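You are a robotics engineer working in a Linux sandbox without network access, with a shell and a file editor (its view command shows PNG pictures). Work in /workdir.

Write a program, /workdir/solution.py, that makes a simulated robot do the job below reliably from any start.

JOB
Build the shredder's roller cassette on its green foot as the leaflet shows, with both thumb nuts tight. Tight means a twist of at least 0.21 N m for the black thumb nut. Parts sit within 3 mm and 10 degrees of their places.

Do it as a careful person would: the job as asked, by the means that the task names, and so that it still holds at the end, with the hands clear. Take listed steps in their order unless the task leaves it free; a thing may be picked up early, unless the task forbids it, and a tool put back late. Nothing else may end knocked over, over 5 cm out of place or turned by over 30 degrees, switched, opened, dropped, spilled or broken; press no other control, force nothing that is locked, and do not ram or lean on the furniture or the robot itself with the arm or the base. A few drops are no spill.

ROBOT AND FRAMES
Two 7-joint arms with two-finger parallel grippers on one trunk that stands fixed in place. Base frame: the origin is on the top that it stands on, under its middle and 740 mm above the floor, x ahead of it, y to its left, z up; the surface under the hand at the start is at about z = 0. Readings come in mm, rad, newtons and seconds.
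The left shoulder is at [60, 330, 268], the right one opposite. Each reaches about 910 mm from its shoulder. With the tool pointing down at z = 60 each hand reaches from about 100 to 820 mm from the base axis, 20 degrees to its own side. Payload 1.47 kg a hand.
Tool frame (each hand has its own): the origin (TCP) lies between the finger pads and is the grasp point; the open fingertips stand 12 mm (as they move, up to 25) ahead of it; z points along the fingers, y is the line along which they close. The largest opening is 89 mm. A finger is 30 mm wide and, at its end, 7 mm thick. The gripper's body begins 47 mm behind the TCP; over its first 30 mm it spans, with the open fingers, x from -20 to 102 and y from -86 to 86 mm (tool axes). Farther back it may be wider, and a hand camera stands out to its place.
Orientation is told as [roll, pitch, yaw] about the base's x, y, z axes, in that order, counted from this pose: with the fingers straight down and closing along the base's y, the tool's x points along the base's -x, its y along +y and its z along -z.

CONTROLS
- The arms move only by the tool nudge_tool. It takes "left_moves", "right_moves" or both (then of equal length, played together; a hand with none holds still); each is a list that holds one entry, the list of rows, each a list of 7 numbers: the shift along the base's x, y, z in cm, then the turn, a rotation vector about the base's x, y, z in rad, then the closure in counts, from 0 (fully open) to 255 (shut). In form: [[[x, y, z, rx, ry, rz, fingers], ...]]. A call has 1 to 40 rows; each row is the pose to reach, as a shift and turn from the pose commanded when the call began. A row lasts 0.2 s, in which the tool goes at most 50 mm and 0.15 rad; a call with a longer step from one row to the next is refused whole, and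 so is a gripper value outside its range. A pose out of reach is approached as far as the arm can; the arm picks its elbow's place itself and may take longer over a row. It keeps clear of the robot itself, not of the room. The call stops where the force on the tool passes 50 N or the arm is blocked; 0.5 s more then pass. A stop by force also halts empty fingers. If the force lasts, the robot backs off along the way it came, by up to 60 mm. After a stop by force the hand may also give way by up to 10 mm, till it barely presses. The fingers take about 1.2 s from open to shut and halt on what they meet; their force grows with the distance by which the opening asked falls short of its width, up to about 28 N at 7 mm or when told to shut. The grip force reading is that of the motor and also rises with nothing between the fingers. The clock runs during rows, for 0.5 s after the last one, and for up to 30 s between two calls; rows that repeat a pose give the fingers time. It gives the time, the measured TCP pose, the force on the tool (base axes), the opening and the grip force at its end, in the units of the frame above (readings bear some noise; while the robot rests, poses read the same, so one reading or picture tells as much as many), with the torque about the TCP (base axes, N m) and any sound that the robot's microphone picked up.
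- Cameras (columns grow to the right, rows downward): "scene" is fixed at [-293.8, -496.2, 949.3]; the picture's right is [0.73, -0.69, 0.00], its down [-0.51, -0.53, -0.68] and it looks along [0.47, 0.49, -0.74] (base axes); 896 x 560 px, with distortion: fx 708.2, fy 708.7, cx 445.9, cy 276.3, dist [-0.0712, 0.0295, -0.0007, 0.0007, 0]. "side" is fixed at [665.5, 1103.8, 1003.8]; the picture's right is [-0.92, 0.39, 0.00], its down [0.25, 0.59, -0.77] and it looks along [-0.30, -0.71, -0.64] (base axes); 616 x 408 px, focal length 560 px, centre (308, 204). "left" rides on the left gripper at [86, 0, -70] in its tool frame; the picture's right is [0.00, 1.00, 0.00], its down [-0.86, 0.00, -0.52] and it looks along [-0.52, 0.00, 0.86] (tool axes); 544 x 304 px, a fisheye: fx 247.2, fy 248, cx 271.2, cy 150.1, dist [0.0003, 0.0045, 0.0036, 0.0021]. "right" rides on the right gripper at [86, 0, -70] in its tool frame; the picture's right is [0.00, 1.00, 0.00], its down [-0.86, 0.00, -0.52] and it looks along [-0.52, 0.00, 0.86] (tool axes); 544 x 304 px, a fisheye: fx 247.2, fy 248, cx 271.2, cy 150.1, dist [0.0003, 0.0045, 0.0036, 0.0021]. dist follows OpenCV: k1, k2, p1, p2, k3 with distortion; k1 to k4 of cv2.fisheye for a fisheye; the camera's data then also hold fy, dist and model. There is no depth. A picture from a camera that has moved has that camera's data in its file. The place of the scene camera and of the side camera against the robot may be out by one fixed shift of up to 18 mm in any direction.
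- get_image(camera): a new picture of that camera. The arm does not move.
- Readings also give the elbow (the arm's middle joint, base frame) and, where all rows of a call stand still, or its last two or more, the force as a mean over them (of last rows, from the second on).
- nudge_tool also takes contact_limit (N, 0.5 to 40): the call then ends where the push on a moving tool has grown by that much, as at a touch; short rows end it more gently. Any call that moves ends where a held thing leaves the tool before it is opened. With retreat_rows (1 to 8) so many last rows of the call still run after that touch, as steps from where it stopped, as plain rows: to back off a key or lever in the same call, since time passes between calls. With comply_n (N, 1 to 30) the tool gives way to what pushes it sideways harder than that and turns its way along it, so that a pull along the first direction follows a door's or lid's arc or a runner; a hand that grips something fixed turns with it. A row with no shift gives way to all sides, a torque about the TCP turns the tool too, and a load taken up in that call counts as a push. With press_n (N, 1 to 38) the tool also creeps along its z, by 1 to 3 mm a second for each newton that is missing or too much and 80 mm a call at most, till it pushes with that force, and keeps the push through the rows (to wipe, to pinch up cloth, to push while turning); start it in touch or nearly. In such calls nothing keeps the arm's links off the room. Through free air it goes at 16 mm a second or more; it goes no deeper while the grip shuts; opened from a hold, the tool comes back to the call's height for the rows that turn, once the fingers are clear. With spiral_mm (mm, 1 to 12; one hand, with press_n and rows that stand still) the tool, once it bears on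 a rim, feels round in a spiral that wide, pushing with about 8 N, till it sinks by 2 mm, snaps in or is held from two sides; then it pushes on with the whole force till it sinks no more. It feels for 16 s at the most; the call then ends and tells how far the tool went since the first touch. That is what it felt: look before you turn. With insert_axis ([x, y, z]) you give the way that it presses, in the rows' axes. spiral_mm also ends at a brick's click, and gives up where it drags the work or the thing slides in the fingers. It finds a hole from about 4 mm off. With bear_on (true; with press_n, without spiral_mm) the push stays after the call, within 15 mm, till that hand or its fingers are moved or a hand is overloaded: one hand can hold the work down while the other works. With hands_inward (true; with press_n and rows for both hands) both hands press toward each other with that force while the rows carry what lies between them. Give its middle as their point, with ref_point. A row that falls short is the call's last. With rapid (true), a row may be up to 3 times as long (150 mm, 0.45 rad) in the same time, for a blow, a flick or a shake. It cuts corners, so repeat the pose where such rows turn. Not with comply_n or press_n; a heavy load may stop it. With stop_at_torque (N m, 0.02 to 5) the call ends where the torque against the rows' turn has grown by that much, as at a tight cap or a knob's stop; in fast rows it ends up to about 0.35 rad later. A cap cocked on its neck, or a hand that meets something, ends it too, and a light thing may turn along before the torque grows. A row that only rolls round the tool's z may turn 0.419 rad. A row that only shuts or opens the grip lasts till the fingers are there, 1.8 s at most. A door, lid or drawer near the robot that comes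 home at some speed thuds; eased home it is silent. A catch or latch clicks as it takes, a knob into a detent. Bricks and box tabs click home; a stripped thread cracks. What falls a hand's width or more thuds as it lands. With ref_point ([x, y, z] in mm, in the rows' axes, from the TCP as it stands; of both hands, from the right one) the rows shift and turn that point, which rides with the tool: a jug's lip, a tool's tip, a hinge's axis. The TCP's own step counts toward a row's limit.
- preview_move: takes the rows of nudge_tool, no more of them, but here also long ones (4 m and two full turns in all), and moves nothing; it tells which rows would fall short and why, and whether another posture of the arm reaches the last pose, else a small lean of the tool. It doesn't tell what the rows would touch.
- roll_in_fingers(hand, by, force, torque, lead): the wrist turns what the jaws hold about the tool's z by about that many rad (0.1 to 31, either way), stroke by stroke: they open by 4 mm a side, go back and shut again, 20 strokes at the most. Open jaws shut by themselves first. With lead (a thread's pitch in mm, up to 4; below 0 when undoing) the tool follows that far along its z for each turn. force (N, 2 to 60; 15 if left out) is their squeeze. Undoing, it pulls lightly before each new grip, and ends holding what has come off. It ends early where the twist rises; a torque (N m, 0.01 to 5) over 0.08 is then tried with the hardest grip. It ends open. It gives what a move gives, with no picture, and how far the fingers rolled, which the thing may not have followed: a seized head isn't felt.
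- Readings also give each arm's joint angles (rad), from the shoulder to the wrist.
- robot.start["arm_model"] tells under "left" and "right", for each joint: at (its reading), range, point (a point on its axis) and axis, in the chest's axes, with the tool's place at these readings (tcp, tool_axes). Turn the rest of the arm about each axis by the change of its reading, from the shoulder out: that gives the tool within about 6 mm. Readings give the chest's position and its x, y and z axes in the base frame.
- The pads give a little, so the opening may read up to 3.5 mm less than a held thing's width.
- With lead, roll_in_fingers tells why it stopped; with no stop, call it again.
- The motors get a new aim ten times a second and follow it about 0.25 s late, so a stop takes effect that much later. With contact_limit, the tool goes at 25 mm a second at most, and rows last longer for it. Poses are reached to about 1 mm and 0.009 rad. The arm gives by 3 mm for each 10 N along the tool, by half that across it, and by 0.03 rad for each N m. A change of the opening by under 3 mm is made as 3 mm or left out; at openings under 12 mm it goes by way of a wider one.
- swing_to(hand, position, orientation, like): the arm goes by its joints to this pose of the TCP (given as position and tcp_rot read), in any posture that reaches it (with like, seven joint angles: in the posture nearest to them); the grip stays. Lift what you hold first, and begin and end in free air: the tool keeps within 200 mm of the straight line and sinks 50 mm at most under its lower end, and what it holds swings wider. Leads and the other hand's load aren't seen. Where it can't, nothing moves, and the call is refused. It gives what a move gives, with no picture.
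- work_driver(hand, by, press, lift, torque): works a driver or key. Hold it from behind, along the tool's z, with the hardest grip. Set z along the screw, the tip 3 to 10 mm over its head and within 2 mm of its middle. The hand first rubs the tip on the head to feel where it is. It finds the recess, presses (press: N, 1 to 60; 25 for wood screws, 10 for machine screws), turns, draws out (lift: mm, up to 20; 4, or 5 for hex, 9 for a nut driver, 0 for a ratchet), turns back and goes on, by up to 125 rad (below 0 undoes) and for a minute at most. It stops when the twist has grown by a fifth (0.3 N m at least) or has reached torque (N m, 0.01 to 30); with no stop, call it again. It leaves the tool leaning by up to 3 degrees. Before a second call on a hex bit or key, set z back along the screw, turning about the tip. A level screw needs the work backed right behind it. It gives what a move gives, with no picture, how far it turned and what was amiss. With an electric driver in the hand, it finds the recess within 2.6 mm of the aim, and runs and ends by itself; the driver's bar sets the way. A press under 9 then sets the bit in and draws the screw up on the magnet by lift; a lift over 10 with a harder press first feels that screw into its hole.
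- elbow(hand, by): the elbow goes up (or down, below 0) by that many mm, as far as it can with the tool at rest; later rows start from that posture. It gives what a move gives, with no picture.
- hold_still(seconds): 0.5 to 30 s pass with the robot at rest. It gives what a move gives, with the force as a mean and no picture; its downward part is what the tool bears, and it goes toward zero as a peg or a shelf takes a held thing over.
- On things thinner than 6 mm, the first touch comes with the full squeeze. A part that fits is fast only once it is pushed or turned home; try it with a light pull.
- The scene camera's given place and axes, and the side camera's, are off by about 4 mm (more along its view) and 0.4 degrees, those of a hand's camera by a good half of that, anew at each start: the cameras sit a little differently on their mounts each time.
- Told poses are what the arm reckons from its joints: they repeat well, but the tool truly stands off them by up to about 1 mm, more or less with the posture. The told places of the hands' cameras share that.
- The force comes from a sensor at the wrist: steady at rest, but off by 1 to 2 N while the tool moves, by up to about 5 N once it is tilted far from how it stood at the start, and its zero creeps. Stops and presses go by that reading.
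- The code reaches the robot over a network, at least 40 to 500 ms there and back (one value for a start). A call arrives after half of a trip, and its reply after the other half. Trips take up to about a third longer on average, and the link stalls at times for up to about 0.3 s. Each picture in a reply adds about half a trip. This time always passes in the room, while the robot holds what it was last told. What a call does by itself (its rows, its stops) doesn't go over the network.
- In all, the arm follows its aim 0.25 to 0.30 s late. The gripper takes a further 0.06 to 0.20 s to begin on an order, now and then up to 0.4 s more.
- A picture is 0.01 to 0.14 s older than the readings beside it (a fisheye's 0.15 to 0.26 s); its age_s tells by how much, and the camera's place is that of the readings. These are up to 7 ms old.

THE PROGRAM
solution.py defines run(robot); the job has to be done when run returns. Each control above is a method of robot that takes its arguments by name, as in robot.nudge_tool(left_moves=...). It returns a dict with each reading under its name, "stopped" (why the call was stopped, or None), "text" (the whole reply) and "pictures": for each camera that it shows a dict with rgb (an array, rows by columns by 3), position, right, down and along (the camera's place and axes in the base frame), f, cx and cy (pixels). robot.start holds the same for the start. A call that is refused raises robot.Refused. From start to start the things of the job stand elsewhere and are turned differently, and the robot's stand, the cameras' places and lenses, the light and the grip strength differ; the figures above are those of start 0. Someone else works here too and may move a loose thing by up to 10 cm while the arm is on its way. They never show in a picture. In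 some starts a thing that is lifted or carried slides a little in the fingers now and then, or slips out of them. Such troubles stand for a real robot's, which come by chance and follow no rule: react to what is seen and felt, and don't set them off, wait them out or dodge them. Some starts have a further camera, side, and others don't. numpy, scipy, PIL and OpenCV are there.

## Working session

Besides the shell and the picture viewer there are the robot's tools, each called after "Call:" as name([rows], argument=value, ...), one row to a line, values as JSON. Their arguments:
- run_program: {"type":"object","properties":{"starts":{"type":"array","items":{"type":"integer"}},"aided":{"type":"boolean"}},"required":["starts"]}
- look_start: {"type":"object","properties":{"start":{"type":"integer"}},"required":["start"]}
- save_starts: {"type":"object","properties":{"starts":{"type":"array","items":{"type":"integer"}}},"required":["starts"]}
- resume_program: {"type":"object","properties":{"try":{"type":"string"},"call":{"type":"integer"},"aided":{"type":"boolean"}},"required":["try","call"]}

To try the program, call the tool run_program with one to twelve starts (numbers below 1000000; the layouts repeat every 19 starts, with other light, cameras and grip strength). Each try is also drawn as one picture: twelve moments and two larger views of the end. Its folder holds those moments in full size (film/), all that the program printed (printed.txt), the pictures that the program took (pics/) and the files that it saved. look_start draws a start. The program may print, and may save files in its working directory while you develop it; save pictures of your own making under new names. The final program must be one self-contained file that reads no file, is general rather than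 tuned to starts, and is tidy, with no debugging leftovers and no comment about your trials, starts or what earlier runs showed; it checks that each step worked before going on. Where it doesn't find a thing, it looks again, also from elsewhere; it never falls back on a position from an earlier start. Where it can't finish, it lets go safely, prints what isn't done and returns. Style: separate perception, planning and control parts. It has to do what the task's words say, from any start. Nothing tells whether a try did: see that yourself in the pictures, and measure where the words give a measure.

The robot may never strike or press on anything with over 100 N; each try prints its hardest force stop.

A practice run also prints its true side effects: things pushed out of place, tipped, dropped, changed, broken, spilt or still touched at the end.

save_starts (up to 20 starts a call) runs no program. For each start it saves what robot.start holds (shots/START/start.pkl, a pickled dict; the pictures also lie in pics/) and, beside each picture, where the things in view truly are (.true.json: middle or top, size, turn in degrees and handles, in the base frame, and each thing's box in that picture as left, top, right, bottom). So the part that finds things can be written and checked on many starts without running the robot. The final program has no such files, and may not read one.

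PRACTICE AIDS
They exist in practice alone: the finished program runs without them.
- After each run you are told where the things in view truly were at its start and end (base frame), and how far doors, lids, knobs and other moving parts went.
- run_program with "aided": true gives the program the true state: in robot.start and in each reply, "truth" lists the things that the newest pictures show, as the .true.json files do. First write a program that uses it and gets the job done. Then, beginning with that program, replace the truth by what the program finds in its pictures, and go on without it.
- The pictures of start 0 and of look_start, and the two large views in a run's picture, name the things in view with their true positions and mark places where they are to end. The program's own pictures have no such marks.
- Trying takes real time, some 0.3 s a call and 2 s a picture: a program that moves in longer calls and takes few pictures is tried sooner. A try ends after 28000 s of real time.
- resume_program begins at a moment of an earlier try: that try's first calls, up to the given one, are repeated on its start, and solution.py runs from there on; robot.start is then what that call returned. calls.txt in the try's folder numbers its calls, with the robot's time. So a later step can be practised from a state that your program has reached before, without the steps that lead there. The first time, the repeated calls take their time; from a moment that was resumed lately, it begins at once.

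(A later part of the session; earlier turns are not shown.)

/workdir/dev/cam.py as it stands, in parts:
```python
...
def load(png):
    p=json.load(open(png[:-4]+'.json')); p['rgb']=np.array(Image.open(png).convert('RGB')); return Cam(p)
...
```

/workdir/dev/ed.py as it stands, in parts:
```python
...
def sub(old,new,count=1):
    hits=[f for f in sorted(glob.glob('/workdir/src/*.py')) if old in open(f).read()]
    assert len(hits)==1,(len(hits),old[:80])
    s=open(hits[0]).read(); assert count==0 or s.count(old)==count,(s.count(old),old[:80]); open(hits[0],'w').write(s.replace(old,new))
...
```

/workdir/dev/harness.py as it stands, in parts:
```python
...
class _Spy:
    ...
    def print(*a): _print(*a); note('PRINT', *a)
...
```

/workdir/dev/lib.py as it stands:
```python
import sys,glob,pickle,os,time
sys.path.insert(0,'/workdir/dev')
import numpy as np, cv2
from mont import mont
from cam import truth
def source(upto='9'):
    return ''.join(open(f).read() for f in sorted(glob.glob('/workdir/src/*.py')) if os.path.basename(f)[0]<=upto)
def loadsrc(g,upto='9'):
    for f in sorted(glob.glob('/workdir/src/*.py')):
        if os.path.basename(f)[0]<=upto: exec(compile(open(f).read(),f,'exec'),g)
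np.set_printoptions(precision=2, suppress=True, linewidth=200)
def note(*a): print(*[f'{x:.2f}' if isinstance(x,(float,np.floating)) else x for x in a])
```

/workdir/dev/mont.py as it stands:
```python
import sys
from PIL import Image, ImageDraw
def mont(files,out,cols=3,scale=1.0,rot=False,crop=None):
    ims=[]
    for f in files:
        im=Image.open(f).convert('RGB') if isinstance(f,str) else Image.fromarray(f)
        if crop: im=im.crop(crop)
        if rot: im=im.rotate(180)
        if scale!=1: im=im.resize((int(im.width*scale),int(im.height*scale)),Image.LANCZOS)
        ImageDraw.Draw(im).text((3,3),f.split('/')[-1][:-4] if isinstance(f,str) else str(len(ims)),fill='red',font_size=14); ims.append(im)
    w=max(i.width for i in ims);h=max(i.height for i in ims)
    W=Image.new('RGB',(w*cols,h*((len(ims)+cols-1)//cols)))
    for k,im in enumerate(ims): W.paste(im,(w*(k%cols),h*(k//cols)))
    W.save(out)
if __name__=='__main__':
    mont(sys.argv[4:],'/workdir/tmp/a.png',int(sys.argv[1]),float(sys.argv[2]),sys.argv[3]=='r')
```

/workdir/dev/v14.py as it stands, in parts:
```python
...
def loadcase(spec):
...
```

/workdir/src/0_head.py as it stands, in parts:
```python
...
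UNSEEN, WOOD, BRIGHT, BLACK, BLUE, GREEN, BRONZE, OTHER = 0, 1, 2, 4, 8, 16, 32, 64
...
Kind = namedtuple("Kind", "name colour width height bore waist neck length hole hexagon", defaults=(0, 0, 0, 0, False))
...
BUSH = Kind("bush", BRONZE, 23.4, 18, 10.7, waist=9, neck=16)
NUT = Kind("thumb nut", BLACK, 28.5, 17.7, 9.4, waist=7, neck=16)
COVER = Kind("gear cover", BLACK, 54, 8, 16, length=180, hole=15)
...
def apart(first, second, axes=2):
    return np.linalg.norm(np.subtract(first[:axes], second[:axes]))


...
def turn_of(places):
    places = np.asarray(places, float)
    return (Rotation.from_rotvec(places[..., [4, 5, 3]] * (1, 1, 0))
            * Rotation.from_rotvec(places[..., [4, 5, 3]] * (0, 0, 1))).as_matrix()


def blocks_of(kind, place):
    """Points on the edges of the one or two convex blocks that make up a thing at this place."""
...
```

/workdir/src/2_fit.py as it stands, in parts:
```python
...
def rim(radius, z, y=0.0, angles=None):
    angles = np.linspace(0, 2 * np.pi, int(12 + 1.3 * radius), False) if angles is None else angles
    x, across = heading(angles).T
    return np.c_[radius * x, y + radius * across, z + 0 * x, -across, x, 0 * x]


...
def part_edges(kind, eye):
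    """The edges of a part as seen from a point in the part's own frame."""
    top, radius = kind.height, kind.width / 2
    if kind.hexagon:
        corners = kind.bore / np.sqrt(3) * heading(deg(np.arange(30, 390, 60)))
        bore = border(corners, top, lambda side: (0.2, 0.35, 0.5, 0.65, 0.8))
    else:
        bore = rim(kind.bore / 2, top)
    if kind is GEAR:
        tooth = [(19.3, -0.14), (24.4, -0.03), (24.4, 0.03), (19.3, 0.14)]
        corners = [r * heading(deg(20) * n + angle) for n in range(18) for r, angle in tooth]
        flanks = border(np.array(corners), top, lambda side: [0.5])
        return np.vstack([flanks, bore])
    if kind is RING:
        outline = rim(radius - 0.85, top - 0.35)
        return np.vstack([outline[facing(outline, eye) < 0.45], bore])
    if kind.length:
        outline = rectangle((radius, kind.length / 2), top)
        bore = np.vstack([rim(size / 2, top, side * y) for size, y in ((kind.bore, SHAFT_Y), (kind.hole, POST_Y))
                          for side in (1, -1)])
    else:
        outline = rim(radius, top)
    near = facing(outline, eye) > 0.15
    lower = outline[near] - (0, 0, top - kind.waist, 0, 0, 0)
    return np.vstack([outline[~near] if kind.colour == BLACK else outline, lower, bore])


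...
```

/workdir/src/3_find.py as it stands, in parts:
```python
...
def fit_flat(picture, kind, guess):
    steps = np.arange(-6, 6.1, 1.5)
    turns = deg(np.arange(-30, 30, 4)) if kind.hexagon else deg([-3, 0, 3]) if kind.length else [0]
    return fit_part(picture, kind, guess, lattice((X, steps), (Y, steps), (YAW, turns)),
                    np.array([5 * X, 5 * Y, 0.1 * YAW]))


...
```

```bash
cd /workdir; cat dev/harness.py dev/build.py dev/ed.py dev/lg.sh dev/x_drop.py dev/x_d2.py dev/v19.py; ls runs | tail -20; df -h /workdir | tail -1
```

```text
# ------------------------------------------------------------------ development only
import pickle, time as _time, traceback
np.set_printoptions(precision=2, suppress=True, linewidth=200)
_LOG = []
def note(*a):
    _LOG.append(' '.join(f'{x:.2f}' if isinstance(x, (float, np.floating)) else str(x) for x in a))
    with open('log.txt', 'a') as f: f.write(_LOG[-1] + '\n')
class _Spy:
    def __init__(s, r):
        s.r = r; s.start = r.start; s.Refused = r.Refused; s.last = r.start; s.shots = []; s.n = 0; s.calls = []
    def __getattr__(s, name):
        def call(**k):
            s.n += 1
            out = getattr(s.r, name)(**k)
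            if name == 'get_image':
                c = k['camera']
                s.shots.append(dict(side=c, pic=out['pictures'][c], reading={a: b for a, b in s.last.items() if a.startswith(c + '_') or a == 'time'}, truth=out.get('truth')))
                note('    pic', len(s.shots) - 1, c, 'call', s.n)
                if out.get('truth') and c + '_position' in s.last:
                    p = np.array(s.last[c + '_position'])
                    near = sorted((t for t in out['truth'] if np.hypot(*(p[:2] - t['centre'][:2])) < 16), key=lambda t: -t['centre'][2])[:1]
                    for t in near: note('    truth', t['name'], t['centre'], t['yaw'], t['tilt'], 'tcp', p)
            elif name == 'preview_move':
                if 'would fall short' in out['text']: note('    preview', out['text'][:260].replace('\n', ' '))
            else:
                s.last = out
                s.calls.append({a: b for a, b in out.items() if a not in ('pictures', 'truth', 'text')})
                if out['stopped']: note('    stop', s.n, out['stopped'])
                for l in out['text'].split('\n'):
                    if 'sound' in l or 'heard' in l: note('    sound', s.n, l[:100])
            return out
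        return call
_run = run
def run(robot):
    spy = _Spy(robot); t0 = _time.time(); c0 = _time.process_time()
    global print
    _print = print
    def print(*a): _print(*a); note('PRINT', *a)
    try: _run(spy)
    except Exception: print(traceback.format_exc()[-1200:])
    finally:
        print('sim %.0f s, real %.0f s, cpu %.0f s, %d calls, %d pics' % (spy.last['time'], _time.time() - t0, _time.process_time() - c0, spy.n, len(spy.shots)))
        pickle.dump(dict(shots=spy.shots, start=robot.start, calls=spy.calls), open('shots.pkl', 'wb'))
import sys,glob,re
s=''.join(open(f).read() for f in sorted(glob.glob('/workdir/src/*.py')))
if 'final' in sys.argv: s=''.join(l for l in s.splitlines(True) if not l.rstrip().endswith('#D'))
else:
    for f in sys.argv[1:]: s+='\n'+open(f).read()
    s+=open('/workdir/dev/harness.py').read()
compile(s,'s','exec'); open('/workdir/solution.py','w').write(s); print(s.count('\n'),'lines')
import glob
def sub(old,new,count=1):
    hits=[f for f in sorted(glob.glob('/workdir/src/*.py')) if old in open(f).read()]
    assert len(hits)==1,(len(hits),old[:80])
    s=open(hits[0]).read(); assert count==0 or s.count(old)==count,(s.count(old),old[:80]); open(hits[0],'w').write(s.replace(old,new))
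def redef(name,new):
    """replace a top-level def/class or a method (name like '    def foo') up to the next def of the same depth"""
    import re
    hits=[f for f in sorted(glob.glob('/workdir/src/*.py')) if '\n'+name+'(' in open(f).read()]
    assert len(hits)==1,(len(hits),name)
    s=open(hits[0]).read(); a=s.index('\n'+name+'(')+1; ind=len(name)-len(name.lstrip())
    m=re.compile(r'\n+(?= {0,%d}[^ \n])'%ind).search(s,s.index(':\n',a))
    b=m.start() if m else len(s.rstrip('\n'))
    open(hits[0],'w').write(s[:a]+new.strip('\n')+s[b:])
#!/bin/bash
# compact log: lg.sh RUN [width] [drop-regex]
grep -vE "${3:-zzzz}" /workdir/runs/$1/log.txt | sed -e 's/; the commanded pose.*//' -e 's/stopped in //' -e 's/the force on the tool changed by as much as was asked/touch/' -e 's/ (\(left\|right\) hand)//' -e 's/ call [0-9]*//' -e 's/  */ /g' -e 's/ribbed steel //;s/cream //' -e 's/-\?0\. /0 /g;s/\[ /[/g;s/ \]/]/g' | tr '\n' '|' | sed -e 's/|STEP/\nSTEP/g' -e 's/| pic \([0-9]*\) [a-z]*/|#\1/g' | cut -c1-${2:-1500}
# practice only: lets each part go once, somewhere on its way, to see how the recovery copes
_thread_on = Job.thread_on; _dropped = {}; _rng = None
def _thread(self, arm, seat):
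    global _rng
    if _rng is None: _rng = np.random.default_rng(int(abs(self.link.reading['time'] * 10)))
    if _dropped.get(seat, 0) >= DROPS.get(seat.kind.name, 1): return _thread_on(self, arm, seat)
    _dropped[seat] = _dropped.get(seat, 0) + 1
    way = next(w for w in ways_to_pins(Room(self.bench), arm, pose_over(arm, seat, POST_TOP + 12)) if self.can_go(arm, w))[:40]
    k = int(_rng.integers(3, max(4, int(len(way) * UPTO) - 1)))
    rows = arm.rows(way[:k + 3]); key = next(iter(rows))
    for row in rows[key][0][k:]: row[6] = float(max(0, (FULL_OPENING - seat.kind.width - 5) / 0.349))
    self.link.call('nudge_tool', **rows); arm.parked = False
    arm.load = None; arm.opening = seat.kind.width + 5
    note('DROP', seat.kind.name, k, len(way), np.round(way[k][:3] - np.r_[arm.foot[:2], 0]))
    raise Mishap('(practice drop)')
Job.thread_on = _thread
_note_stray = Bench.note_stray; _cases = []
def _ns(self, pictures, kind, spot):
    b = copy.copy(self); b.loose = copy.deepcopy(self.loose); b.built = list(self.built); b.clear = None; b.grid = None
    ok = _note_stray(self, pictures, kind, spot)
    note('  CASE', len(_cases), ok)
    ps = []
    for p in pictures:
        ps.append(dict(rgb=p.smooth.clip(0, 255).astype(np.uint8), **{k: getattr(p, k) for k in ('position', 'axes', 'focal', 'centre', 'fisheye', 'dist', 'usable', 'colours')}))
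    _cases.append(1)
    pickle.dump(dict(pictures=ps, kind=kind.name, spot=np.array(spot), foot=self.foot, found=self.loose[-1].place if ok else None, truth=_TRUTH[0],
        loose=[(p.kind.name, p.place) for p in b.loose], built=[(p.kind.name, p.place) for p in b.built]), open(f'case{len(_cases) - 1:02d}.pkl', 'wb'))
    return ok
Bench.note_stray = _ns
_TRUTH = [None]; _look = Arm.look
def _lk(self):
    p = _look(self); _TRUTH[0] = self.link.robot.shots[-1]['truth']; return p
Arm.look = _lk
Job.screw_down = lambda self, arm, seat: None
Job.tighten = lambda self, arm, seat: (arm.let_go(10), arm.travel(line(arm.pose, raised(arm.pose, CARRY_Z))))
DROPS, UPTO = {}, 1.0
_leaflet = leaflet
def leaflet(): s = _leaflet(); return s[:7] + s[13:]
DROPS = {'end plate': 0}
# compact story of a run's recoveries
import sys,re
for run in sys.argv[1].split(','):
    out=[]; lo=float(sys.argv[2]) if len(sys.argv)>2 else 0; hi=float(sys.argv[3]) if len(sys.argv)>3 else 1e9; on=False
    for l in open(f'/workdir/runs/{run}/log.txt'):
        l=l.strip(); w=l.split()
        if not w: continue
        num=lambda s:[float(x) for x in re.findall(r'-?\d+\.?\d*',s)]
        if w[0]=='STEP':
            on=lo<=float(w[-1])<=hi
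            if on: out.append('\n'+' '.join(w[1:-3])+' @'+w[-1].split('.')[0])
        elif not on: continue
        elif w[0]=='DROP': out.append('DROP%s'%[int(x) for x in num(l)[-3:]])
        elif w[0]=='CASE': out.append('c'+w[1]+('' if w[2]=='True' else '-'))
        elif w[0]=='stray': out.append('m'+w[-5])
        elif w[0]=='STRAY': v=num(l); out.append('(%d,%d,%d%s)'%(v[0],v[1],v[2],' flat' if not any(v[4:]) else ''))
        elif w[0]=='grip': out.append('g'+w[1])
        elif w[0]=='righting': v=num(l); out.append('R%.1f>%.1f/%d'%(v[4],v[5],v[6]))
        elif w[0]=='PRINT' and 'practice' not in l: out.append('!'+l[6:].replace('Trying again, as ','').replace('did not get where it was sent','NOGO')[:48])
        elif w[0] in('UNFLIP','HANGS','unreachable','rubbed','touched'): out.append(w[0][:6])
    print(run,' '.join(out))
027_start7
027_start9
028_start2
028_start5
029_start5
030_start1
030_start3
030_start6
030_start8
031_start1
031_start3
031_start6
031_start8
032_start6
033_start1
033_start17
033_start18
033_start6
033_start8
033_start9
/dev/vda        252G  3.3G   78G   5% /
```

```bash
cd /workdir
cp -r src src_v3 && cat dev/v13.py dev/v14.py dev/v16.py dev/v20.py; ls runs/033_start9 | head -80 | tr '\n' ' '
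```

```text
# cases of a run: found vs truth
from lib import *
loadsrc(globals(),'3')
for f in sorted(glob.glob(f'/workdir/runs/{sys.argv[1]}/case*.pkl')):
    c=pickle.load(open(f,'rb')); kind=next(k for k in DISCS+BARS if k.name==c['kind'])
    ref=c['found'] if c['found'] is not None else c['spot']
    ts=sorted((t for t in c['truth'] or [] if c['kind'].split()[-1] in t['name']),key=lambda t:np.hypot(*(np.array(t['centre'][:2])-ref[:2])))[:1]
    s=''
    if c['found'] is not None:
        R=turn_of(c['found']); mid=c['found'][:3]+R[:,2]*kind.height/2
        s=f"mid {mid.round(0)} tilt {np.degrees(np.arccos(np.clip(R[2,2],-1,1))):.0f} dir {np.degrees(np.arctan2(R[1,2],R[0,2])):.0f}"
    print(f[-6:-4],c['kind'],len(c['pictures']),c['spot'][:2].round(),s,'| truth',[(t['centre'],t['tilt']) for t in ts])
# show case pictures with evidence and outlines: v14.py RUN:case ...
from lib import *
loadsrc(globals(),'3')
def loadcase(spec):
    run,n=spec.split(':'); c=pickle.load(open(f'/workdir/runs/{run}/case{int(n):02d}.pkl','rb'))
    K={k.name:k for k in DISCS+BARS}; b=Bench(); b.foot=c['foot']
    b.loose=[Part(K[k],p,250,2) for k,p in c['loose']]; b.built=[Part(K[k],p) for k,p in c['built']]
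    ps=[]
    for q in c['pictures']:
        p=Picture.__new__(Picture); p.__dict__.update(q); p.smooth=q['rgb'].astype(np.float32); ps.append(p)
    kind=K[c['kind']]; ref=c['found'] if c['found'] is not None else c['spot']
    ts=sorted((t for t in c['truth'] or [] if c['kind'].split()[-1] in t['name']),key=lambda t:np.hypot(*(np.array(t['centre'][:2])-ref[:2])))[:1]
    return c,b,ps,kind,ts[0] if ts else None
if __name__=='__main__':
    ims=[]
    for spec in sys.argv[1:]:
        c,b,ps,kind,t=loadcase(spec); place=c['found'] if c['found'] is not None else np.r_[c['spot'][:3],0,0,0]
        for p in (ps+ps[:1]*4)[:4]:
            ctr=p.project(place[:3]+(0,0,9)); half=int(os.environ.get('H',28)); z=224//(2*half)
            cc=np.clip(np.round(ctr).astype(int),half,[544-half,304-half]); sl=np.s_[cc[1]-half:cc[1]+half,cc[0]-half:cc[0]+half]
            im=cv2.resize(p.smooth[sl].astype(np.uint8),None,fx=z,fy=z,interpolation=cv2.INTER_CUBIC)
            ev=cv2.resize(((b.evidence(p,kind)[1][sl]+1)*120).astype(np.uint8),None,fx=z,fy=z,interpolation=cv2.INTER_NEAREST); ev=np.dstack([ev]*3)
            for blk in p.project(blocks_of(kind,place)):
                h=cv2.convexHull((((blk-cc+half+.5)*z-.5)*16).astype(np.int32)); cv2.polylines(ev,[h],True,(255,0,0),1,cv2.LINE_AA,4)
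            ims+= [im,ev]
    mont(ims,'/workdir/tmp/a.png',8,0.8)
from v14 import *
for run in sys.argv[1:]:
    last=None
    for f in sorted(glob.glob(f'/workdir/runs/{run}/case*.pkl')):
        c,b,ps,kind,t=loadcase(f'{run}:{f[-6:-4]}')
        if c['found'] is None: continue
        if run.endswith('start8') and 5<int(f[-6:-4])<50 and int(f[-6:-4])%7!=1: continue
        R=turn_of(c['found']); mid=c['found'][:3]+R[:,2]*kind.height/2
        guess=np.r_[mid[:2],0,c['found'][3],0,0]; out=[]
        for p in ps:
            steps=np.arange(-6,6.1,1.5); turns=deg(np.arange(-30,30,4)) if kind.hexagon else [0]
            pl,ag=fit_part(p,kind,guess,lattice((X,steps),(Y,steps),(YAW,turns)),np.array([5*X,5*Y,.1*YAW])); out.append([*pl[:2],ag])
        out=np.array(out)
        print(run[-6:],f[-6:-4],kind.name,'truth',t and (t['centre'][2],t['tilt']),'found %.0f'%np.degrees(np.arccos(np.clip(R[2,2],-1,1))),out[:,2],'spread %.1f'%np.linalg.norm(out[:,:2]-out[:,:2].mean(0),axis=1).mean())
from v14 import *
ims=[]
for spec in sys.argv[3:]:
    run,n,*k=spec.split(':'); c,b,ps,kind,t=loadcase(run+':'+n)
    for i in (map(int,k[0]) if k else range(len(ps))):
        p=ps[i]; im=p.smooth.astype(np.uint8).copy()
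        if c['found'] is not None:
            for blk in p.project(blocks_of(kind,c['found'])): cv2.polylines(im,[cv2.convexHull((blk*16).astype(np.int32))],True,(255,0,0),1,cv2.LINE_AA,4)
        ims.append(im)
    print(spec,t and (t['centre'],t['yaw'],t['tilt']))
mont(ims,'/workdir/tmp/a.png',int(sys.argv[1]),float(sys.argv[2]))
calls.txt case00.pkl case01.pkl case02.pkl case03.pkl case04.pkl case05.pkl case06.pkl case07.pkl case08.pkl case09.pkl case10.pkl case100.pkl case101.pkl case102.pkl case103.pkl case104.pkl case105.pkl case106.pkl case107.pkl case108.pkl case109.pkl case11.pkl case110.pkl case12.pkl case13.pkl case14.pkl case15.pkl case16.pkl case17.pkl case18.pkl case19.pkl case20.pkl case21.pkl case22.pkl case23.pkl case24.pkl case25.pkl case26.pkl case27.pkl case28.pkl case29.pkl case30.pkl case31.pkl case32.pkl case33.pkl case34.pkl case35.pkl case36.pkl case37.pkl case38.pkl case39.pkl case40.pkl case41.pkl case42.pkl case43.pkl case44.pkl case45.pkl case46.pkl case47.pkl case48.pkl case49.pkl case50.pkl case51.pkl case52.pkl case53.pkl case54.pkl case55.pkl case56.pkl case57.pkl case58.pkl case59.pkl case60.pkl case61.pkl case62.pkl case63.pkl case64.pkl case65.pkl case66.pkl case67.pkl 
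```

```bash
cd /workdir && ls && diff -r src src_v3 && echo same; cat dev/lib.py; cd dev && python3 v13.py 033_start9 | cut -c1-150 | head -50
```

```text
dev
pics
runs
shots
solution.py
src
src_v1
src_v2
src_v3
start0
tmp
same
import sys,glob,pickle,os,time
sys.path.insert(0,'/workdir/dev')
import numpy as np, cv2
from mont import mont
from cam import truth
def source(upto='9'):
    return ''.join(open(f).read() for f in sorted(glob.glob('/workdir/src/*.py')) if os.path.basename(f)[0]<=upto)
def loadsrc(g,upto='9'):
    for f in sorted(glob.glob('/workdir/src/*.py')):
        if os.path.basename(f)[0]<=upto: exec(compile(open(f).read(),f,'exec'),g)
np.set_printoptions(precision=2, suppress=True, linewidth=200)
def note(*a): print(*[f'{x:.2f}' if isinstance(x,(float,np.floating)) else x for x in a])
00 gear 4 [422.  63.] mid [422.  63.   6.] tilt 0 dir -0 | truth [([421.0, 63.0, 6.0], 0)]
01 gear 3 [435.  82.] mid [577.  92. 125.] tilt 45 dir -177 | truth [([435.0, 81.0, 6.0], 0)]
02 gear 3 [435.  81.] mid [563. 164. 105.] tilt 42 dir -138 | truth [([435.0, 81.0, 6.0], 0)]
03 gear 4 [435.  81.] mid [435.  82.   6.] tilt 0 dir -0 | truth [([435.0, 81.0, 6.0], 0)]
04 gear cover 4 [ 358. -258.] mid [ 356. -259.    4.] tilt 0 dir 0 | truth [([356.0, -259.0, 4.0], 0)]
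05 ring 4 [201.  90.] mid [202.  90.   6.] tilt 0 dir -0 | truth [([201.0, 90.0, 6.0], 0)]
06 spacer 3 [484.  49.] mid [484.  51.   6.] tilt 0 dir -0 | truth [([484.0, 50.0, 6.0], 180)]
07 ring 4 [414. 371.] mid [414. 371.   6.] tilt 0 dir -0 | truth [([413.0, 371.0, 6.0], 0)]
08 spacer 3 [467.  33.] mid [466.  34.   6.] tilt 0 dir 0 | truth [([466.0, 33.0, 6.0], 0)]
09 bush 4 [313. 238.] mid [313. 238.  11.] tilt 70 dir 33 | truth [([312.0, 237.0, 11.0], 66)]
10 bush 4 [321. 244.] mid [320. 243.  11.] tilt 67 dir 36 | truth [([319.0, 242.0, 11.0], 66)]
00 thumb nut 4 [ 431. -230.] mid [ 431. -230.    9.] tilt 1 dir 0 | truth []
01 thumb nut 4 [ 432. -230.] mid [ 433. -230.    9.] tilt 2 dir -11 | truth []
02 thumb nut 4 [ 432. -230.] mid [ 433. -230.    9.] tilt 1 dir -45 | truth []
03 thumb nut 4 [ 432. -230.] mid [ 432. -230.    9.] tilt 3 dir 63 | truth []
04 thumb nut 4 [ 409. -236.] mid [ 409. -236.    9.] tilt 1 dir -25 | truth []
05 thumb nut 4 [ 432. -230.] mid [ 432. -231.    9.] tilt 2 dir -11 | truth []
06 thumb nut 4 [ 432. -230.] mid [ 433. -230.   10.] tilt 8 dir 98 | truth []
07 thumb nut 4 [ 431. -230.] mid [ 431. -231.    9.] tilt 0 dir 0 | truth []
08 thumb nut 4 [ 432. -230.] mid [ 432. -230.    9.] tilt 0 dir 0 | truth []
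09 thumb nut 4 [ 431. -231.] mid [ 432. -231.    9.] tilt 1 dir 90 | truth []
11 bush 4 [381. 283.] mid [381. 284.   9.] tilt 0 dir 0 | truth [([381.0, 283.0, 9.0], 0)]
10 thumb nut 4 [ 432. -230.] mid [ 432. -230.    9.] tilt 0 dir 0 | truth []
12 bush 4 [255.  31.] mid [258.  32.   9.] tilt 180 dir 87 | truth []
13 bush 3 [451. -44.] mid [452. -45.  11.] tilt 68 dir 135 | truth [([451.0, -46.0, 11.0], 66)]
14 bush 4 [ 495. -246.] mid [ 494. -247.   10.] tilt 179 dir -83 | truth [([494.0, -247.0, 9.0], 180)]
15 bush 4 [ 596. -296.] mid [ 596. -295.   11.] tilt 64 dir -69 | truth [([595.0, -296.0, 11.0], 66)]
16 bush 3 [ 624. -341.] mid [ 624. -340.    9.] tilt 0 dir 0 | truth [([623.0, -341.0, 9.0], 0)]
17 thumb nut 4 [178. -66.] mid [177. -65.  12.] tilt 48 dir -20 | truth []
18 thumb nut 4 [ 415. -220.] mid [ 416. -219.   10.] tilt 10 dir 130 | truth []
19 thumb nut 4 [ 405. -236.] mid [ 405. -237.    9.] tilt 2 dir 158 | truth []
20 thumb nut 4 [ 384. -243.] mid [ 384. -243.    9.] tilt 0 dir 0 | truth []
21 thumb nut 4 [ 383. -244.] mid [ 384. -244.    9.] tilt 1 dir 65 | truth []
22 thumb nut 4 [ 384. -243.] mid [ 385. -244.    9.] tilt 0 dir 0 | truth []
23 thumb nut 4 [ 383. -244.] mid [ 384. -244.    9.] tilt 1 dir -90 | truth []
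24 thumb nut 4 [ 384. -243.] mid [ 385. -243.    9.] tilt 0 dir 0 | truth []
25 thumb nut 4 [ 384. -243.] mid [ 384. -243.    9.] tilt 3 dir 116 | truth []
26 thumb nut 4 [ 384. -243.] mid [ 385. -243.   10.] tilt 8 dir 124 | truth []
27 thumb nut 4 [ 385. -243.] mid [ 385. -243.    9.] tilt 0 dir 0 | truth []
28 thumb nut 4 [ 384. -244.] mid [ 384. -244.    9.] tilt 0 dir 0 | truth []
29 thumb nut 4 [ 384. -243.] mid [ 385. -244.    9.] tilt 0 dir 0 | truth []
30 thumb nut 4 [ 383. -244.] mid [ 384. -244.    9.] tilt 0 dir 0 | truth []
31 thumb nut 4 [ 384. -245.] mid [ 384. -245.    9.] tilt 2 dir 45 | truth []
32 thumb nut 4 [ 384. -243.] mid [ 384. -243.    9.] tilt 0 dir 0 | truth []
33 thumb nut 4 [ 384. -244.] mid [ 385. -244.    9.] tilt 2 dir 0 | truth []
34 thumb nut 4 [ 384. -242.] mid [ 384. -243.    9.] tilt 3 dir 135 | truth []
35 thumb nut 4 [ 385. -243.] mid [ 385. -243.   10.] tilt 6 dir 127 | truth []
36 thumb nut 4 [ 383. -244.] mid [ 383. -243.    9.] tilt 3 dir 135 | truth []
37 thumb nut 4 [ 383. -244.] mid [ 384. -244.    9.] tilt 4 dir 108 | truth []
38 thumb nut 4 [ 384. -242.] mid [ 385. -242.    9.] tilt 3 dir 45 | truth []
```

```bash
cd /workdir/dev && cat > e40.py <<'E'
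from ed import *
sub('''    top, radius = kind.height, kind.width / 2
    if kind.hexagon:''','''    top, radius = kind.height, kind.width / 2
    if eye[2] < 0:
        return np.vstack([rim(radius, kind.waist), rim(kind.neck / 2, 0), rim(kind.bore / 2, 0)])
    if kind.hexagon:''')
sub('NUT = Kind("thumb nut", BLACK, 28.5, 17.7, 9.4, waist=7, neck=16)','NUT = Kind("thumb nut", BLACK, 28.5, 17.7, 9.4, waist=7, neck=17)')
E
python3 e40.py && cat > v21.py <<'E'
from v14 import *
for run in sys.argv[1:]:
    fs=sorted(glob.glob(f'/workdir/runs/{run}/case*.pkl'),key=lambda f:int(f.split('case')[-1][:-4])); last=None
    for f in fs:
        n=f.split('case')[-1][:-4]
        c=pickle.load(open(f,'rb'))
        if c['found'] is None or c['kind'] not in('bush','thumb nut'): continue
        if last is not None and apart(last,c['found'])<4 and int(n)%9: continue
        last=c['found']
        c,b,ps,kind,t=loadcase(f'{run}:{n}')
        R=turn_of(c['found']); mid=blocks_of(kind,c['found'])[0].mean(0)
        s=''
        for guess in (np.r_[mid[:2],0,0,0,0],np.r_[mid[:2],kind.height,0,np.pi,0]):
            out=np.array([[*pl[:2],ag] for pl,ag in (fit_flat(p,kind,guess) for p in ps)])
            s+=' | %.2f (min %.2f) spread %.1f'%(out[:,2].mean(),out[:,2].min(),np.linalg.norm(out[:,:2]-np.median(out[:,:2],0),axis=1).mean())
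        print(run[2:3]+run[9:],n,kind.name[-4:],len(ps),'T',t and t['tilt'],'F %.0f z%.0f'%(np.degrees(np.arccos(np.clip(R[2,2],-1,1))),mid[2]),s)
E
python3 v21.py 033_start9 033_start6 033_start1 033_start17 033_start8 031_start1 031_start3 031_start6 031_start8
```

```text
39 09 bush 4 T 66 F 70 z13  | 0.50 (min 0.46) spread 2.7 | 0.53 (min 0.46) spread 1.3
39 10 bush 4 T 66 F 67 z13  | 0.56 (min 0.47) spread 2.9 | 0.54 (min 0.52) spread 1.5
39 11 bush 4 T 0 F 0 z14  | 0.99 (min 0.98) spread 0.2 | 0.66 (min 0.63) spread 3.3
39 12 bush 4 T None F 180 z5  | 0.77 (min 0.74) spread 2.9 | 0.92 (min 0.87) spread 0.4
39 13 bush 3 T 66 F 68 z13  | 0.55 (min 0.45) spread 2.6 | 0.52 (min 0.45) spread 2.3
39 14 bush 4 T 180 F 179 z5  | 0.71 (min 0.62) spread 2.6 | 0.81 (min 0.66) spread 0.8
39 15 bush 4 T 66 F 64 z13  | 0.54 (min 0.50) spread 1.8 | 0.55 (min 0.52) spread 1.1
39 16 bush 3 T 0 F 0 z14  | 0.97 (min 0.94) spread 0.1 | 0.60 (min 0.58) spread 2.9
39 17  nut 4 T None F 48 z14  | 0.56 (min 0.50) spread 1.6 | 0.81 (min 0.77) spread 0.2
39 18  nut 4 T None F 10 z14  | 0.58 (min 0.52) spread 1.3 | 0.86 (min 0.83) spread 0.3
39 19  nut 4 T None F 2 z13  | 0.57 (min 0.56) spread 1.6 | 0.84 (min 0.79) spread 0.3
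39 20  nut 4 T None F 0 z12  | 0.62 (min 0.54) spread 1.6 | 0.82 (min 0.77) spread 0.2
39 27  nut 4 T None F 0 z12  | 0.65 (min 0.60) spread 1.4 | 0.81 (min 0.76) spread 0.4
39 36  nut 4 T None F 3 z13  | 0.64 (min 0.54) spread 1.5 | 0.84 (min 0.80) spread 0.2
39 41  nut 4 T None F 0 z12  | 0.64 (min 0.54) spread 1.6 | 0.84 (min 0.79) spread 0.3
39 42  nut 4 T None F 2 z13  | 0.62 (min 0.58) spread 1.4 | 0.84 (min 0.82) spread 0.2
39 44  nut 4 T None F 49 z14  | 0.59 (min 0.54) spread 1.5 | 0.78 (min 0.75) spread 0.2
39 45  nut 3 T None F 0 z12  | 0.60 (min 0.56) spread 1.1 | 0.79 (min 0.76) spread 0.2
39 46  nut 3 T None F 34 z121  | 0.33 (min 0.31) spread 5.6 | 0.26 (min 0.18) spread 5.6
39 47  nut 3 T None F 33 z113  | 0.27 (min 0.21) spread 4.7 | 0.22 (min 0.18) spread 6.7
39 48  nut 4 T None F 0 z12  | 0.95 (min 0.94) spread 0.2 | 0.46 (min 0.44) spread 2.1
39 50  nut 4 T None F 0 z12  | 0.59 (min 0.48) spread 1.4 | 0.86 (min 0.83) spread 0.2
39 54  nut 4 T None F 0 z12  | 0.56 (min 0.50) spread 1.3 | 0.81 (min 0.79) spread 0.2
39 59  nut 4 T None F 0 z12  | 0.56 (min 0.52) spread 1.5 | 0.81 (min 0.79) spread 0.1
39 62  nut 4 T None F 49 z14  | 0.57 (min 0.52) spread 1.4 | 0.81 (min 0.76) spread 0.2
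39 63  nut 4 T None F 2 z13  | 0.60 (min 0.50) spread 1.6 | 0.82 (min 0.79) spread 0.1
39 64  nut 4 T None F 5 z13  | 0.58 (min 0.50) spread 1.4 | 0.84 (min 0.82) spread 0.2
39 68  nut 4 T None F 0 z12  | 0.62 (min 0.54) spread 1.5 | 0.82 (min 0.77) spread 0.2
39 70  nut 4 T None F 0 z12  | 0.60 (min 0.56) spread 1.5 | 0.83 (min 0.79) spread 0.2
39 72  nut 4 T None F 3 z13  | 0.57 (min 0.54) spread 1.6 | 0.86 (min 0.85) spread 0.3
39 73  nut 4 T None F 0 z12  | 0.55 (min 0.48) spread 1.7 | 0.81 (min 0.72) spread 0.3
39 76  nut 4 T None F 0 z12  | 0.58 (min 0.54) spread 1.4 | 0.83 (min 0.80) spread 0.2
39 78  nut 4 T None F 2 z13  | 0.59 (min 0.50) spread 1.4 | 0.84 (min 0.82) spread 0.1
39 79  nut 4 T None F 5 z13  | 0.59 (min 0.56) spread 1.5 | 0.83 (min 0.80) spread 0.2
39 80  nut 4 T None F 8 z13  | 0.59 (min 0.52) spread 1.4 | 0.82 (min 0.79) spread 0.3
39 81  nut 4 T None F 2 z13  | 0.64 (min 0.56) spread 1.4 | 0.81 (min 0.76) spread 0.3
39 82  nut 4 T None F 9 z14  | 0.59 (min 0.56) spread 1.4 | 0.81 (min 0.76) spread 0.2
39 83  nut 4 T None F 1 z12  | 0.58 (min 0.50) spread 1.3 | 0.79 (min 0.73) spread 0.3
39 85  nut 4 T None F 0 z12  | 0.61 (min 0.52) spread 1.4 | 0.80 (min 0.76) spread 0.3
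39 87  nut 4 T None F 0 z12  | 0.58 (min 0.50) spread 1.3 | 0.84 (min 0.76) spread 0.4
39 89  nut 4 T None F 2 z13  | 0.59 (min 0.56) spread 1.4 | 0.82 (min 0.76) spread 0.2
39 90  nut 4 T None F 3 z13  | 0.61 (min 0.56) spread 1.5 | 0.84 (min 0.80) spread 0.2
39 99  nut 4 T None F 0 z12  | 0.64 (min 0.58) spread 1.5 | 0.80 (min 0.75) spread 0.2
39 104  nut 4 T None F 1 z13  | 0.60 (min 0.58) spread 1.5 | 0.81 (min 0.79) spread 0.2
39 105  nut 4 T None F 2 z13  | 0.65 (min 0.60) spread 1.5 | 0.81 (min 0.79) spread 0.2
39 108  nut 4 T None F 0 z12  | 0.61 (min 0.52) spread 1.5 | 0.81 (min 0.77) spread 0.3
36 08 bush 4 T 180 F 172 z6  | 0.75 (min 0.65) spread 2.8 | 0.88 (min 0.69) spread 0.9
36 09 bush 4 T 66 F 65 z13  | 0.58 (min 0.45) spread 2.5 | 0.53 (min 0.49) spread 3.0
36 10 bush 4 T 0 F 0 z14  | 0.99 (min 0.96) spread 0.2 | 0.70 (min 0.69) spread 3.1
36 11 bush 2 T 180 F 65 z13  | 0.70 (min 0.62) spread 1.8 | 0.85 (min 0.79) spread 1.5
36 12 bush 2 T 180 F 53 z14  | 0.69 (min 0.68) spread 1.8 | 0.84 (min 0.73) spread 1.7
36 14 bush 2 T 180 F 50 z14  | 0.65 (min 0.58) spread 1.6 | 0.97 (min 0.96) spread 0.3
36 15 bush 3 T 180 F 178 z5  | 0.73 (min 0.64) spread 2.9 | 0.93 (min 0.93) spread 0.2
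36 16 bush 4 T 66 F 65 z13  | 0.57 (min 0.51) spread 2.2 | 0.57 (min 0.49) spread 1.2
36 17 bush 4 T 0 F 0 z14  | 0.99 (min 0.98) spread 0.1 | 0.68 (min 0.66) spread 3.3
36 18  nut 4 T None F 90 z14  | 0.60 (min 0.52) spread 1.3 | 0.49 (min 0.46) spread 3.8
36 19  nut 3 T None F 31 z47  | 0.64 (min 0.60) spread 5.9 | 0.62 (min 0.58) spread 3.3
36 20  nut 3 T None F 0 z12  | 0.97 (min 0.94) spread 0.2 | 0.48 (min 0.44) spread 2.1
36 23  nut 3 T None F 179 z6  | 0.63 (min 0.52) spread 2.2 | 0.87 (min 0.85) spread 0.4
36 24  nut 4 T None F 0 z12  | 0.95 (min 0.94) spread 0.2 | 0.47 (min 0.41) spread 1.9
31 12 bush 4 T None F 66 z13  | 0.54 (min 0.47) spread 1.5 | 0.51 (min 0.45) spread 1.2
31 13 bush 4 T None F 0 z14  | 0.99 (min 0.98) spread 0.1 | 0.60 (min 0.58) spread 3.4
31 14 bush 4 T None F 0 z14  | 0.98 (min 0.96) spread 0.1 | 0.62 (min 0.60) spread 3.3
31 15  nut 4 T None F 0 z12  | 0.94 (min 0.92) spread 0.2 | 0.42 (min 0.39) spread 3.0
31 16  nut 4 T None F 0 z12  | 0.96 (min 0.94) spread 0.2 | 0.45 (min 0.44) spread 2.9
317 18 bush 4 T 66 F 67 z13  | 0.45 (min 0.39) spread 1.6 | 0.51 (min 0.43) spread 1.7
317 19 bush 4 T 0 F 0 z14  | 0.99 (min 0.98) spread 0.4 | 0.66 (min 0.64) spread 3.0
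317 20 bush 4 T 0 F 0 z14  | 1.00 (min 0.98) spread 0.4 | 0.62 (min 0.55) spread 3.0
317 21  nut 4 T None F 55 z15  | 0.56 (min 0.50) spread 0.9 | 0.34 (min 0.27) spread 1.1
317 22  nut 4 T None F 0 z12  | 0.94 (min 0.90) spread 0.3 | 0.48 (min 0.42) spread 1.5
317 23  nut 4 T None F 0 z12  | 0.90 (min 0.88) spread 0.5 | 0.45 (min 0.41) spread 1.6
38 16 bush 4 T 90 F 89 z12  | 0.54 (min 0.43) spread 1.1 | 0.52 (min 0.49) spread 2.0
38 17 bush 4 T 0 F 0 z14  | 0.98 (min 0.96) spread 0.5 | 0.66 (min 0.64) spread 3.0
38 18 bush 4 T 66 F 67 z13  | 0.54 (min 0.48) spread 2.5 | 0.52 (min 0.40) spread 2.2
38 19 bush 4 T 0 F 0 z14  | 0.99 (min 0.96) spread 0.3 | 0.59 (min 0.42) spread 2.9
38 21  nut 3 T None F 65 z113  | 0.23 (min 0.19) spread 5.2 | 0.25 (min 0.17) spread 5.0
11 03 bush 4 T 66 F 63 z13  | 0.51 (min 0.43) spread 1.4 | 0.53 (min 0.48) spread 1.0
11 04 bush 2 T 0 F 15 z15  | 0.99 (min 0.98) spread 0.3 | 0.65 (min 0.63) spread 3.2
11 13 bush 4 T 24 F 11 z18  | 0.60 (min 0.38) spread 0.7 | 0.40 (min 0.34) spread 3.0
11 14 bush 4 T 66 F 62 z13  | 0.63 (min 0.58) spread 2.7 | 0.52 (min 0.46) spread 1.6
13 02 bush 4 T 180 F 66 z13  | 0.75 (min 0.66) spread 3.0 | 0.90 (min 0.88) spread 0.3
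13 03 bush 4 T 66 F 64 z13  | 0.57 (min 0.43) spread 2.8 | 0.50 (min 0.45) spread 1.3
13 04 bush 4 T 0 F 18 z15  | 0.99 (min 0.98) spread 0.5 | 0.64 (min 0.63) spread 3.0
13 05 bush 4 T 0 F 0 z14  | 0.97 (min 0.92) spread 0.3 | 0.62 (min 0.57) spread 3.3
13 07 bush 3 T 66 F 66 z13  | 0.55 (min 0.49) spread 2.2 | 0.50 (min 0.48) spread 1.4
13 08 bush 4 T 0 F 18 z16  | 0.98 (min 0.96) spread 0.5 | 0.63 (min 0.61) spread 3.2
13 09 bush 4 T 0 F 17 z16  | 0.98 (min 0.96) spread 0.4 | 0.63 (min 0.61) spread 3.2
13 10 bush 4 T 0 F 21 z16  | 0.99 (min 0.96) spread 0.2 | 0.62 (min 0.54) spread 3.3
13 11 bush 4 T 0 F 15 z16  | 0.98 (min 0.96) spread 0.4 | 0.59 (min 0.49) spread 3.3
13 12 bush 4 T 0 F 20 z15  | 1.00 (min 0.98) spread 0.4 | 0.56 (min 0.48) spread 3.2
13 13 bush 4 T None F 177 z6  | 0.77 (min 0.72) spread 2.7 | 0.82 (min 0.66) spread 0.9
13 14 bush 4 T 66 F 62 z13  | 0.58 (min 0.54) spread 2.9 | 0.49 (min 0.43) spread 1.2
13 15  nut 4 T None F 0 z12  | 0.95 (min 0.92) spread 0.3 | 0.43 (min 0.39) spread 2.7
13 17  nut 4 T None F 0 z12  | 0.94 (min 0.92) spread 0.3 | 0.46 (min 0.41) spread 1.5
13 19  nut 4 T None F 93 z14  | 0.47 (min 0.40) spread 3.5 | 0.49 (min 0.41) spread 2.3
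13 20  nut 4 T None F 0 z12  | 0.95 (min 0.92) spread 0.3 | 0.46 (min 0.42) spread 2.0
16 01 bush 4 T 180 F 178 z5  | 0.70 (min 0.58) spread 3.0 | 0.94 (min 0.88) spread 0.2
16 02 bush 4 T 66 F 64 z13  | 0.56 (min 0.53) spread 3.1 | 0.53 (min 0.45) spread 2.7
16 03 bush 4 T 0 F 17 z15  | 1.00 (min 0.98) spread 0.4 | 0.66 (min 0.61) spread 3.1
16 04 bush 3 T 0 F 22 z16  | 0.99 (min 0.96) spread 0.4 | 0.65 (min 0.63) spread 3.1
16 05 bush 2 T 0 F 20 z16  | 0.98 (min 0.96) spread 0.2 | 0.60 (min 0.54) spread 3.4
18 02 bush 3 T 66 F 67 z13  | 0.47 (min 0.38) spread 3.9 | 0.55 (min 0.51) spread 2.0
18 03 bush 4 T 0 F 21 z16  | 1.00 (min 0.98) spread 0.4 | 0.66 (min 0.60) spread 3.1
18 04 bush 4 T 0 F 12 z15  | 1.00 (min 0.98) spread 0.4 | 0.67 (min 0.63) spread 3.1
18 05 bush 4 T 0 F 16 z15  | 0.99 (min 0.98) spread 0.3 | 0.66 (min 0.63) spread 3.1
18 06 bush 4 T 0 F 16 z15  | 1.00 (min 1.00) spread 0.4 | 0.65 (min 0.61) spread 3.1
18 07 bush 4 T 0 F 14 z15  | 0.99 (min 0.98) spread 0.5 | 0.63 (min 0.58) spread 2.8
18 09 bush 4 T 0 F 15 z15  | 0.98 (min 0.96) spread 0.3 | 0.68 (min 0.64) spread 3.3
18 10 bush 4 T 0 F 15 z15  | 1.00 (min 0.98) spread 0.4 | 0.63 (min 0.60) spread 3.1
18 11 bush 4 T 0 F 13 z15  | 0.99 (min 0.96) spread 0.3 | 0.65 (min 0.61) spread 3.1
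18 14 bush 4 T 0 F 15 z15  | 0.99 (min 0.98) spread 0.5 | 0.67 (min 0.63) spread 3.0
18 15 bush 4 T 0 F 19 z16  | 0.99 (min 0.98) spread 0.4 | 0.65 (min 0.61) spread 3.1
18 17 bush 4 T 0 F 15 z16  | 1.00 (min 0.98) spread 0.4 | 0.65 (min 0.60) spread 3.2
18 18 bush 4 T 0 F 18 z15  | 0.99 (min 0.96) spread 0.4 | 0.64 (min 0.57) spread 3.0
18 19 bush 4 T 0 F 0 z14  | 0.99 (min 0.98) spread 0.5 | 0.65 (min 0.57) spread 2.9
18 22 bush 4 T 66 F 61 z13  | 0.61 (min 0.55) spread 3.0 | 0.49 (min 0.39) spread 1.5
18 23 bush 4 T 0 F 18 z16  | 1.00 (min 1.00) spread 0.3 | 0.62 (min 0.60) spread 3.0
18 24 bush 4 T 0 F 18 z16  | 0.97 (min 0.92) spread 0.3 | 0.61 (min 0.57) spread 3.0
18 27 bush 4 T 0 F 18 z16  | 0.98 (min 0.96) spread 0.3 | 0.63 (min 0.58) spread 3.2
18 28 bush 4 T 0 F 15 z15  | 1.00 (min 0.98) spread 0.3 | 0.61 (min 0.58) spread 3.1
18 31 bush 4 T 0 F 14 z15  | 0.99 (min 0.96) spread 0.3 | 0.60 (min 0.55) spread 3.2
18 32 bush 4 T 0 F 13 z15  | 0.99 (min 0.96) spread 0.4 | 0.65 (min 0.61) spread 3.1
18 36 bush 4 T 0 F 17 z15  | 0.97 (min 0.94) spread 0.3 | 0.60 (min 0.46) spread 2.5
18 37 bush 4 T 0 F 18 z15  | 0.99 (min 0.98) spread 0.3 | 0.62 (min 0.58) spread 3.1
18 38 bush 4 T 0 F 20 z15  | 0.98 (min 0.96) spread 0.4 | 0.64 (min 0.61) spread 2.9
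18 39 bush 4 T 0 F 17 z15  | 0.99 (min 0.96) spread 0.4 | 0.64 (min 0.61) spread 3.0
18 40 bush 4 T 0 F 17 z16  | 0.99 (min 0.96) spread 0.4 | 0.62 (min 0.58) spread 3.1
18 41 bush 4 T 0 F 18 z16  | 0.99 (min 0.98) spread 0.4 | 0.63 (min 0.60) spread 2.9
18 42 bush 4 T 0 F 22 z16  | 0.98 (min 0.96) spread 0.4 | 0.61 (min 0.57) spread 3.1
18 44 bush 4 T 0 F 19 z15  | 0.97 (min 0.96) spread 0.5 | 0.63 (min 0.58) spread 3.0
18 45 bush 4 T 0 F 19 z16  | 0.98 (min 0.96) spread 0.4 | 0.63 (min 0.58) spread 3.1
18 46 bush 4 T 0 F 17 z16  | 0.98 (min 0.96) spread 0.5 | 0.60 (min 0.54) spread 3.0
18 47 bush 4 T 0 F 16 z15  | 1.00 (min 0.98) spread 0.4 | 0.62 (min 0.60) spread 3.1
18 48 bush 4 T 0 F 17 z16  | 0.98 (min 0.96) spread 0.4 | 0.62 (min 0.60) spread 3.2
18 50 bush 4 T 0 F 4 z120  | 0.18 (min 0.05) spread 7.2 | 0.14 (min 0.00) spread 3.8
18 51 bush 4 T 0 F 0 z14  | 1.00 (min 0.98) spread 0.4 | 0.65 (min 0.58) spread 3.0
```

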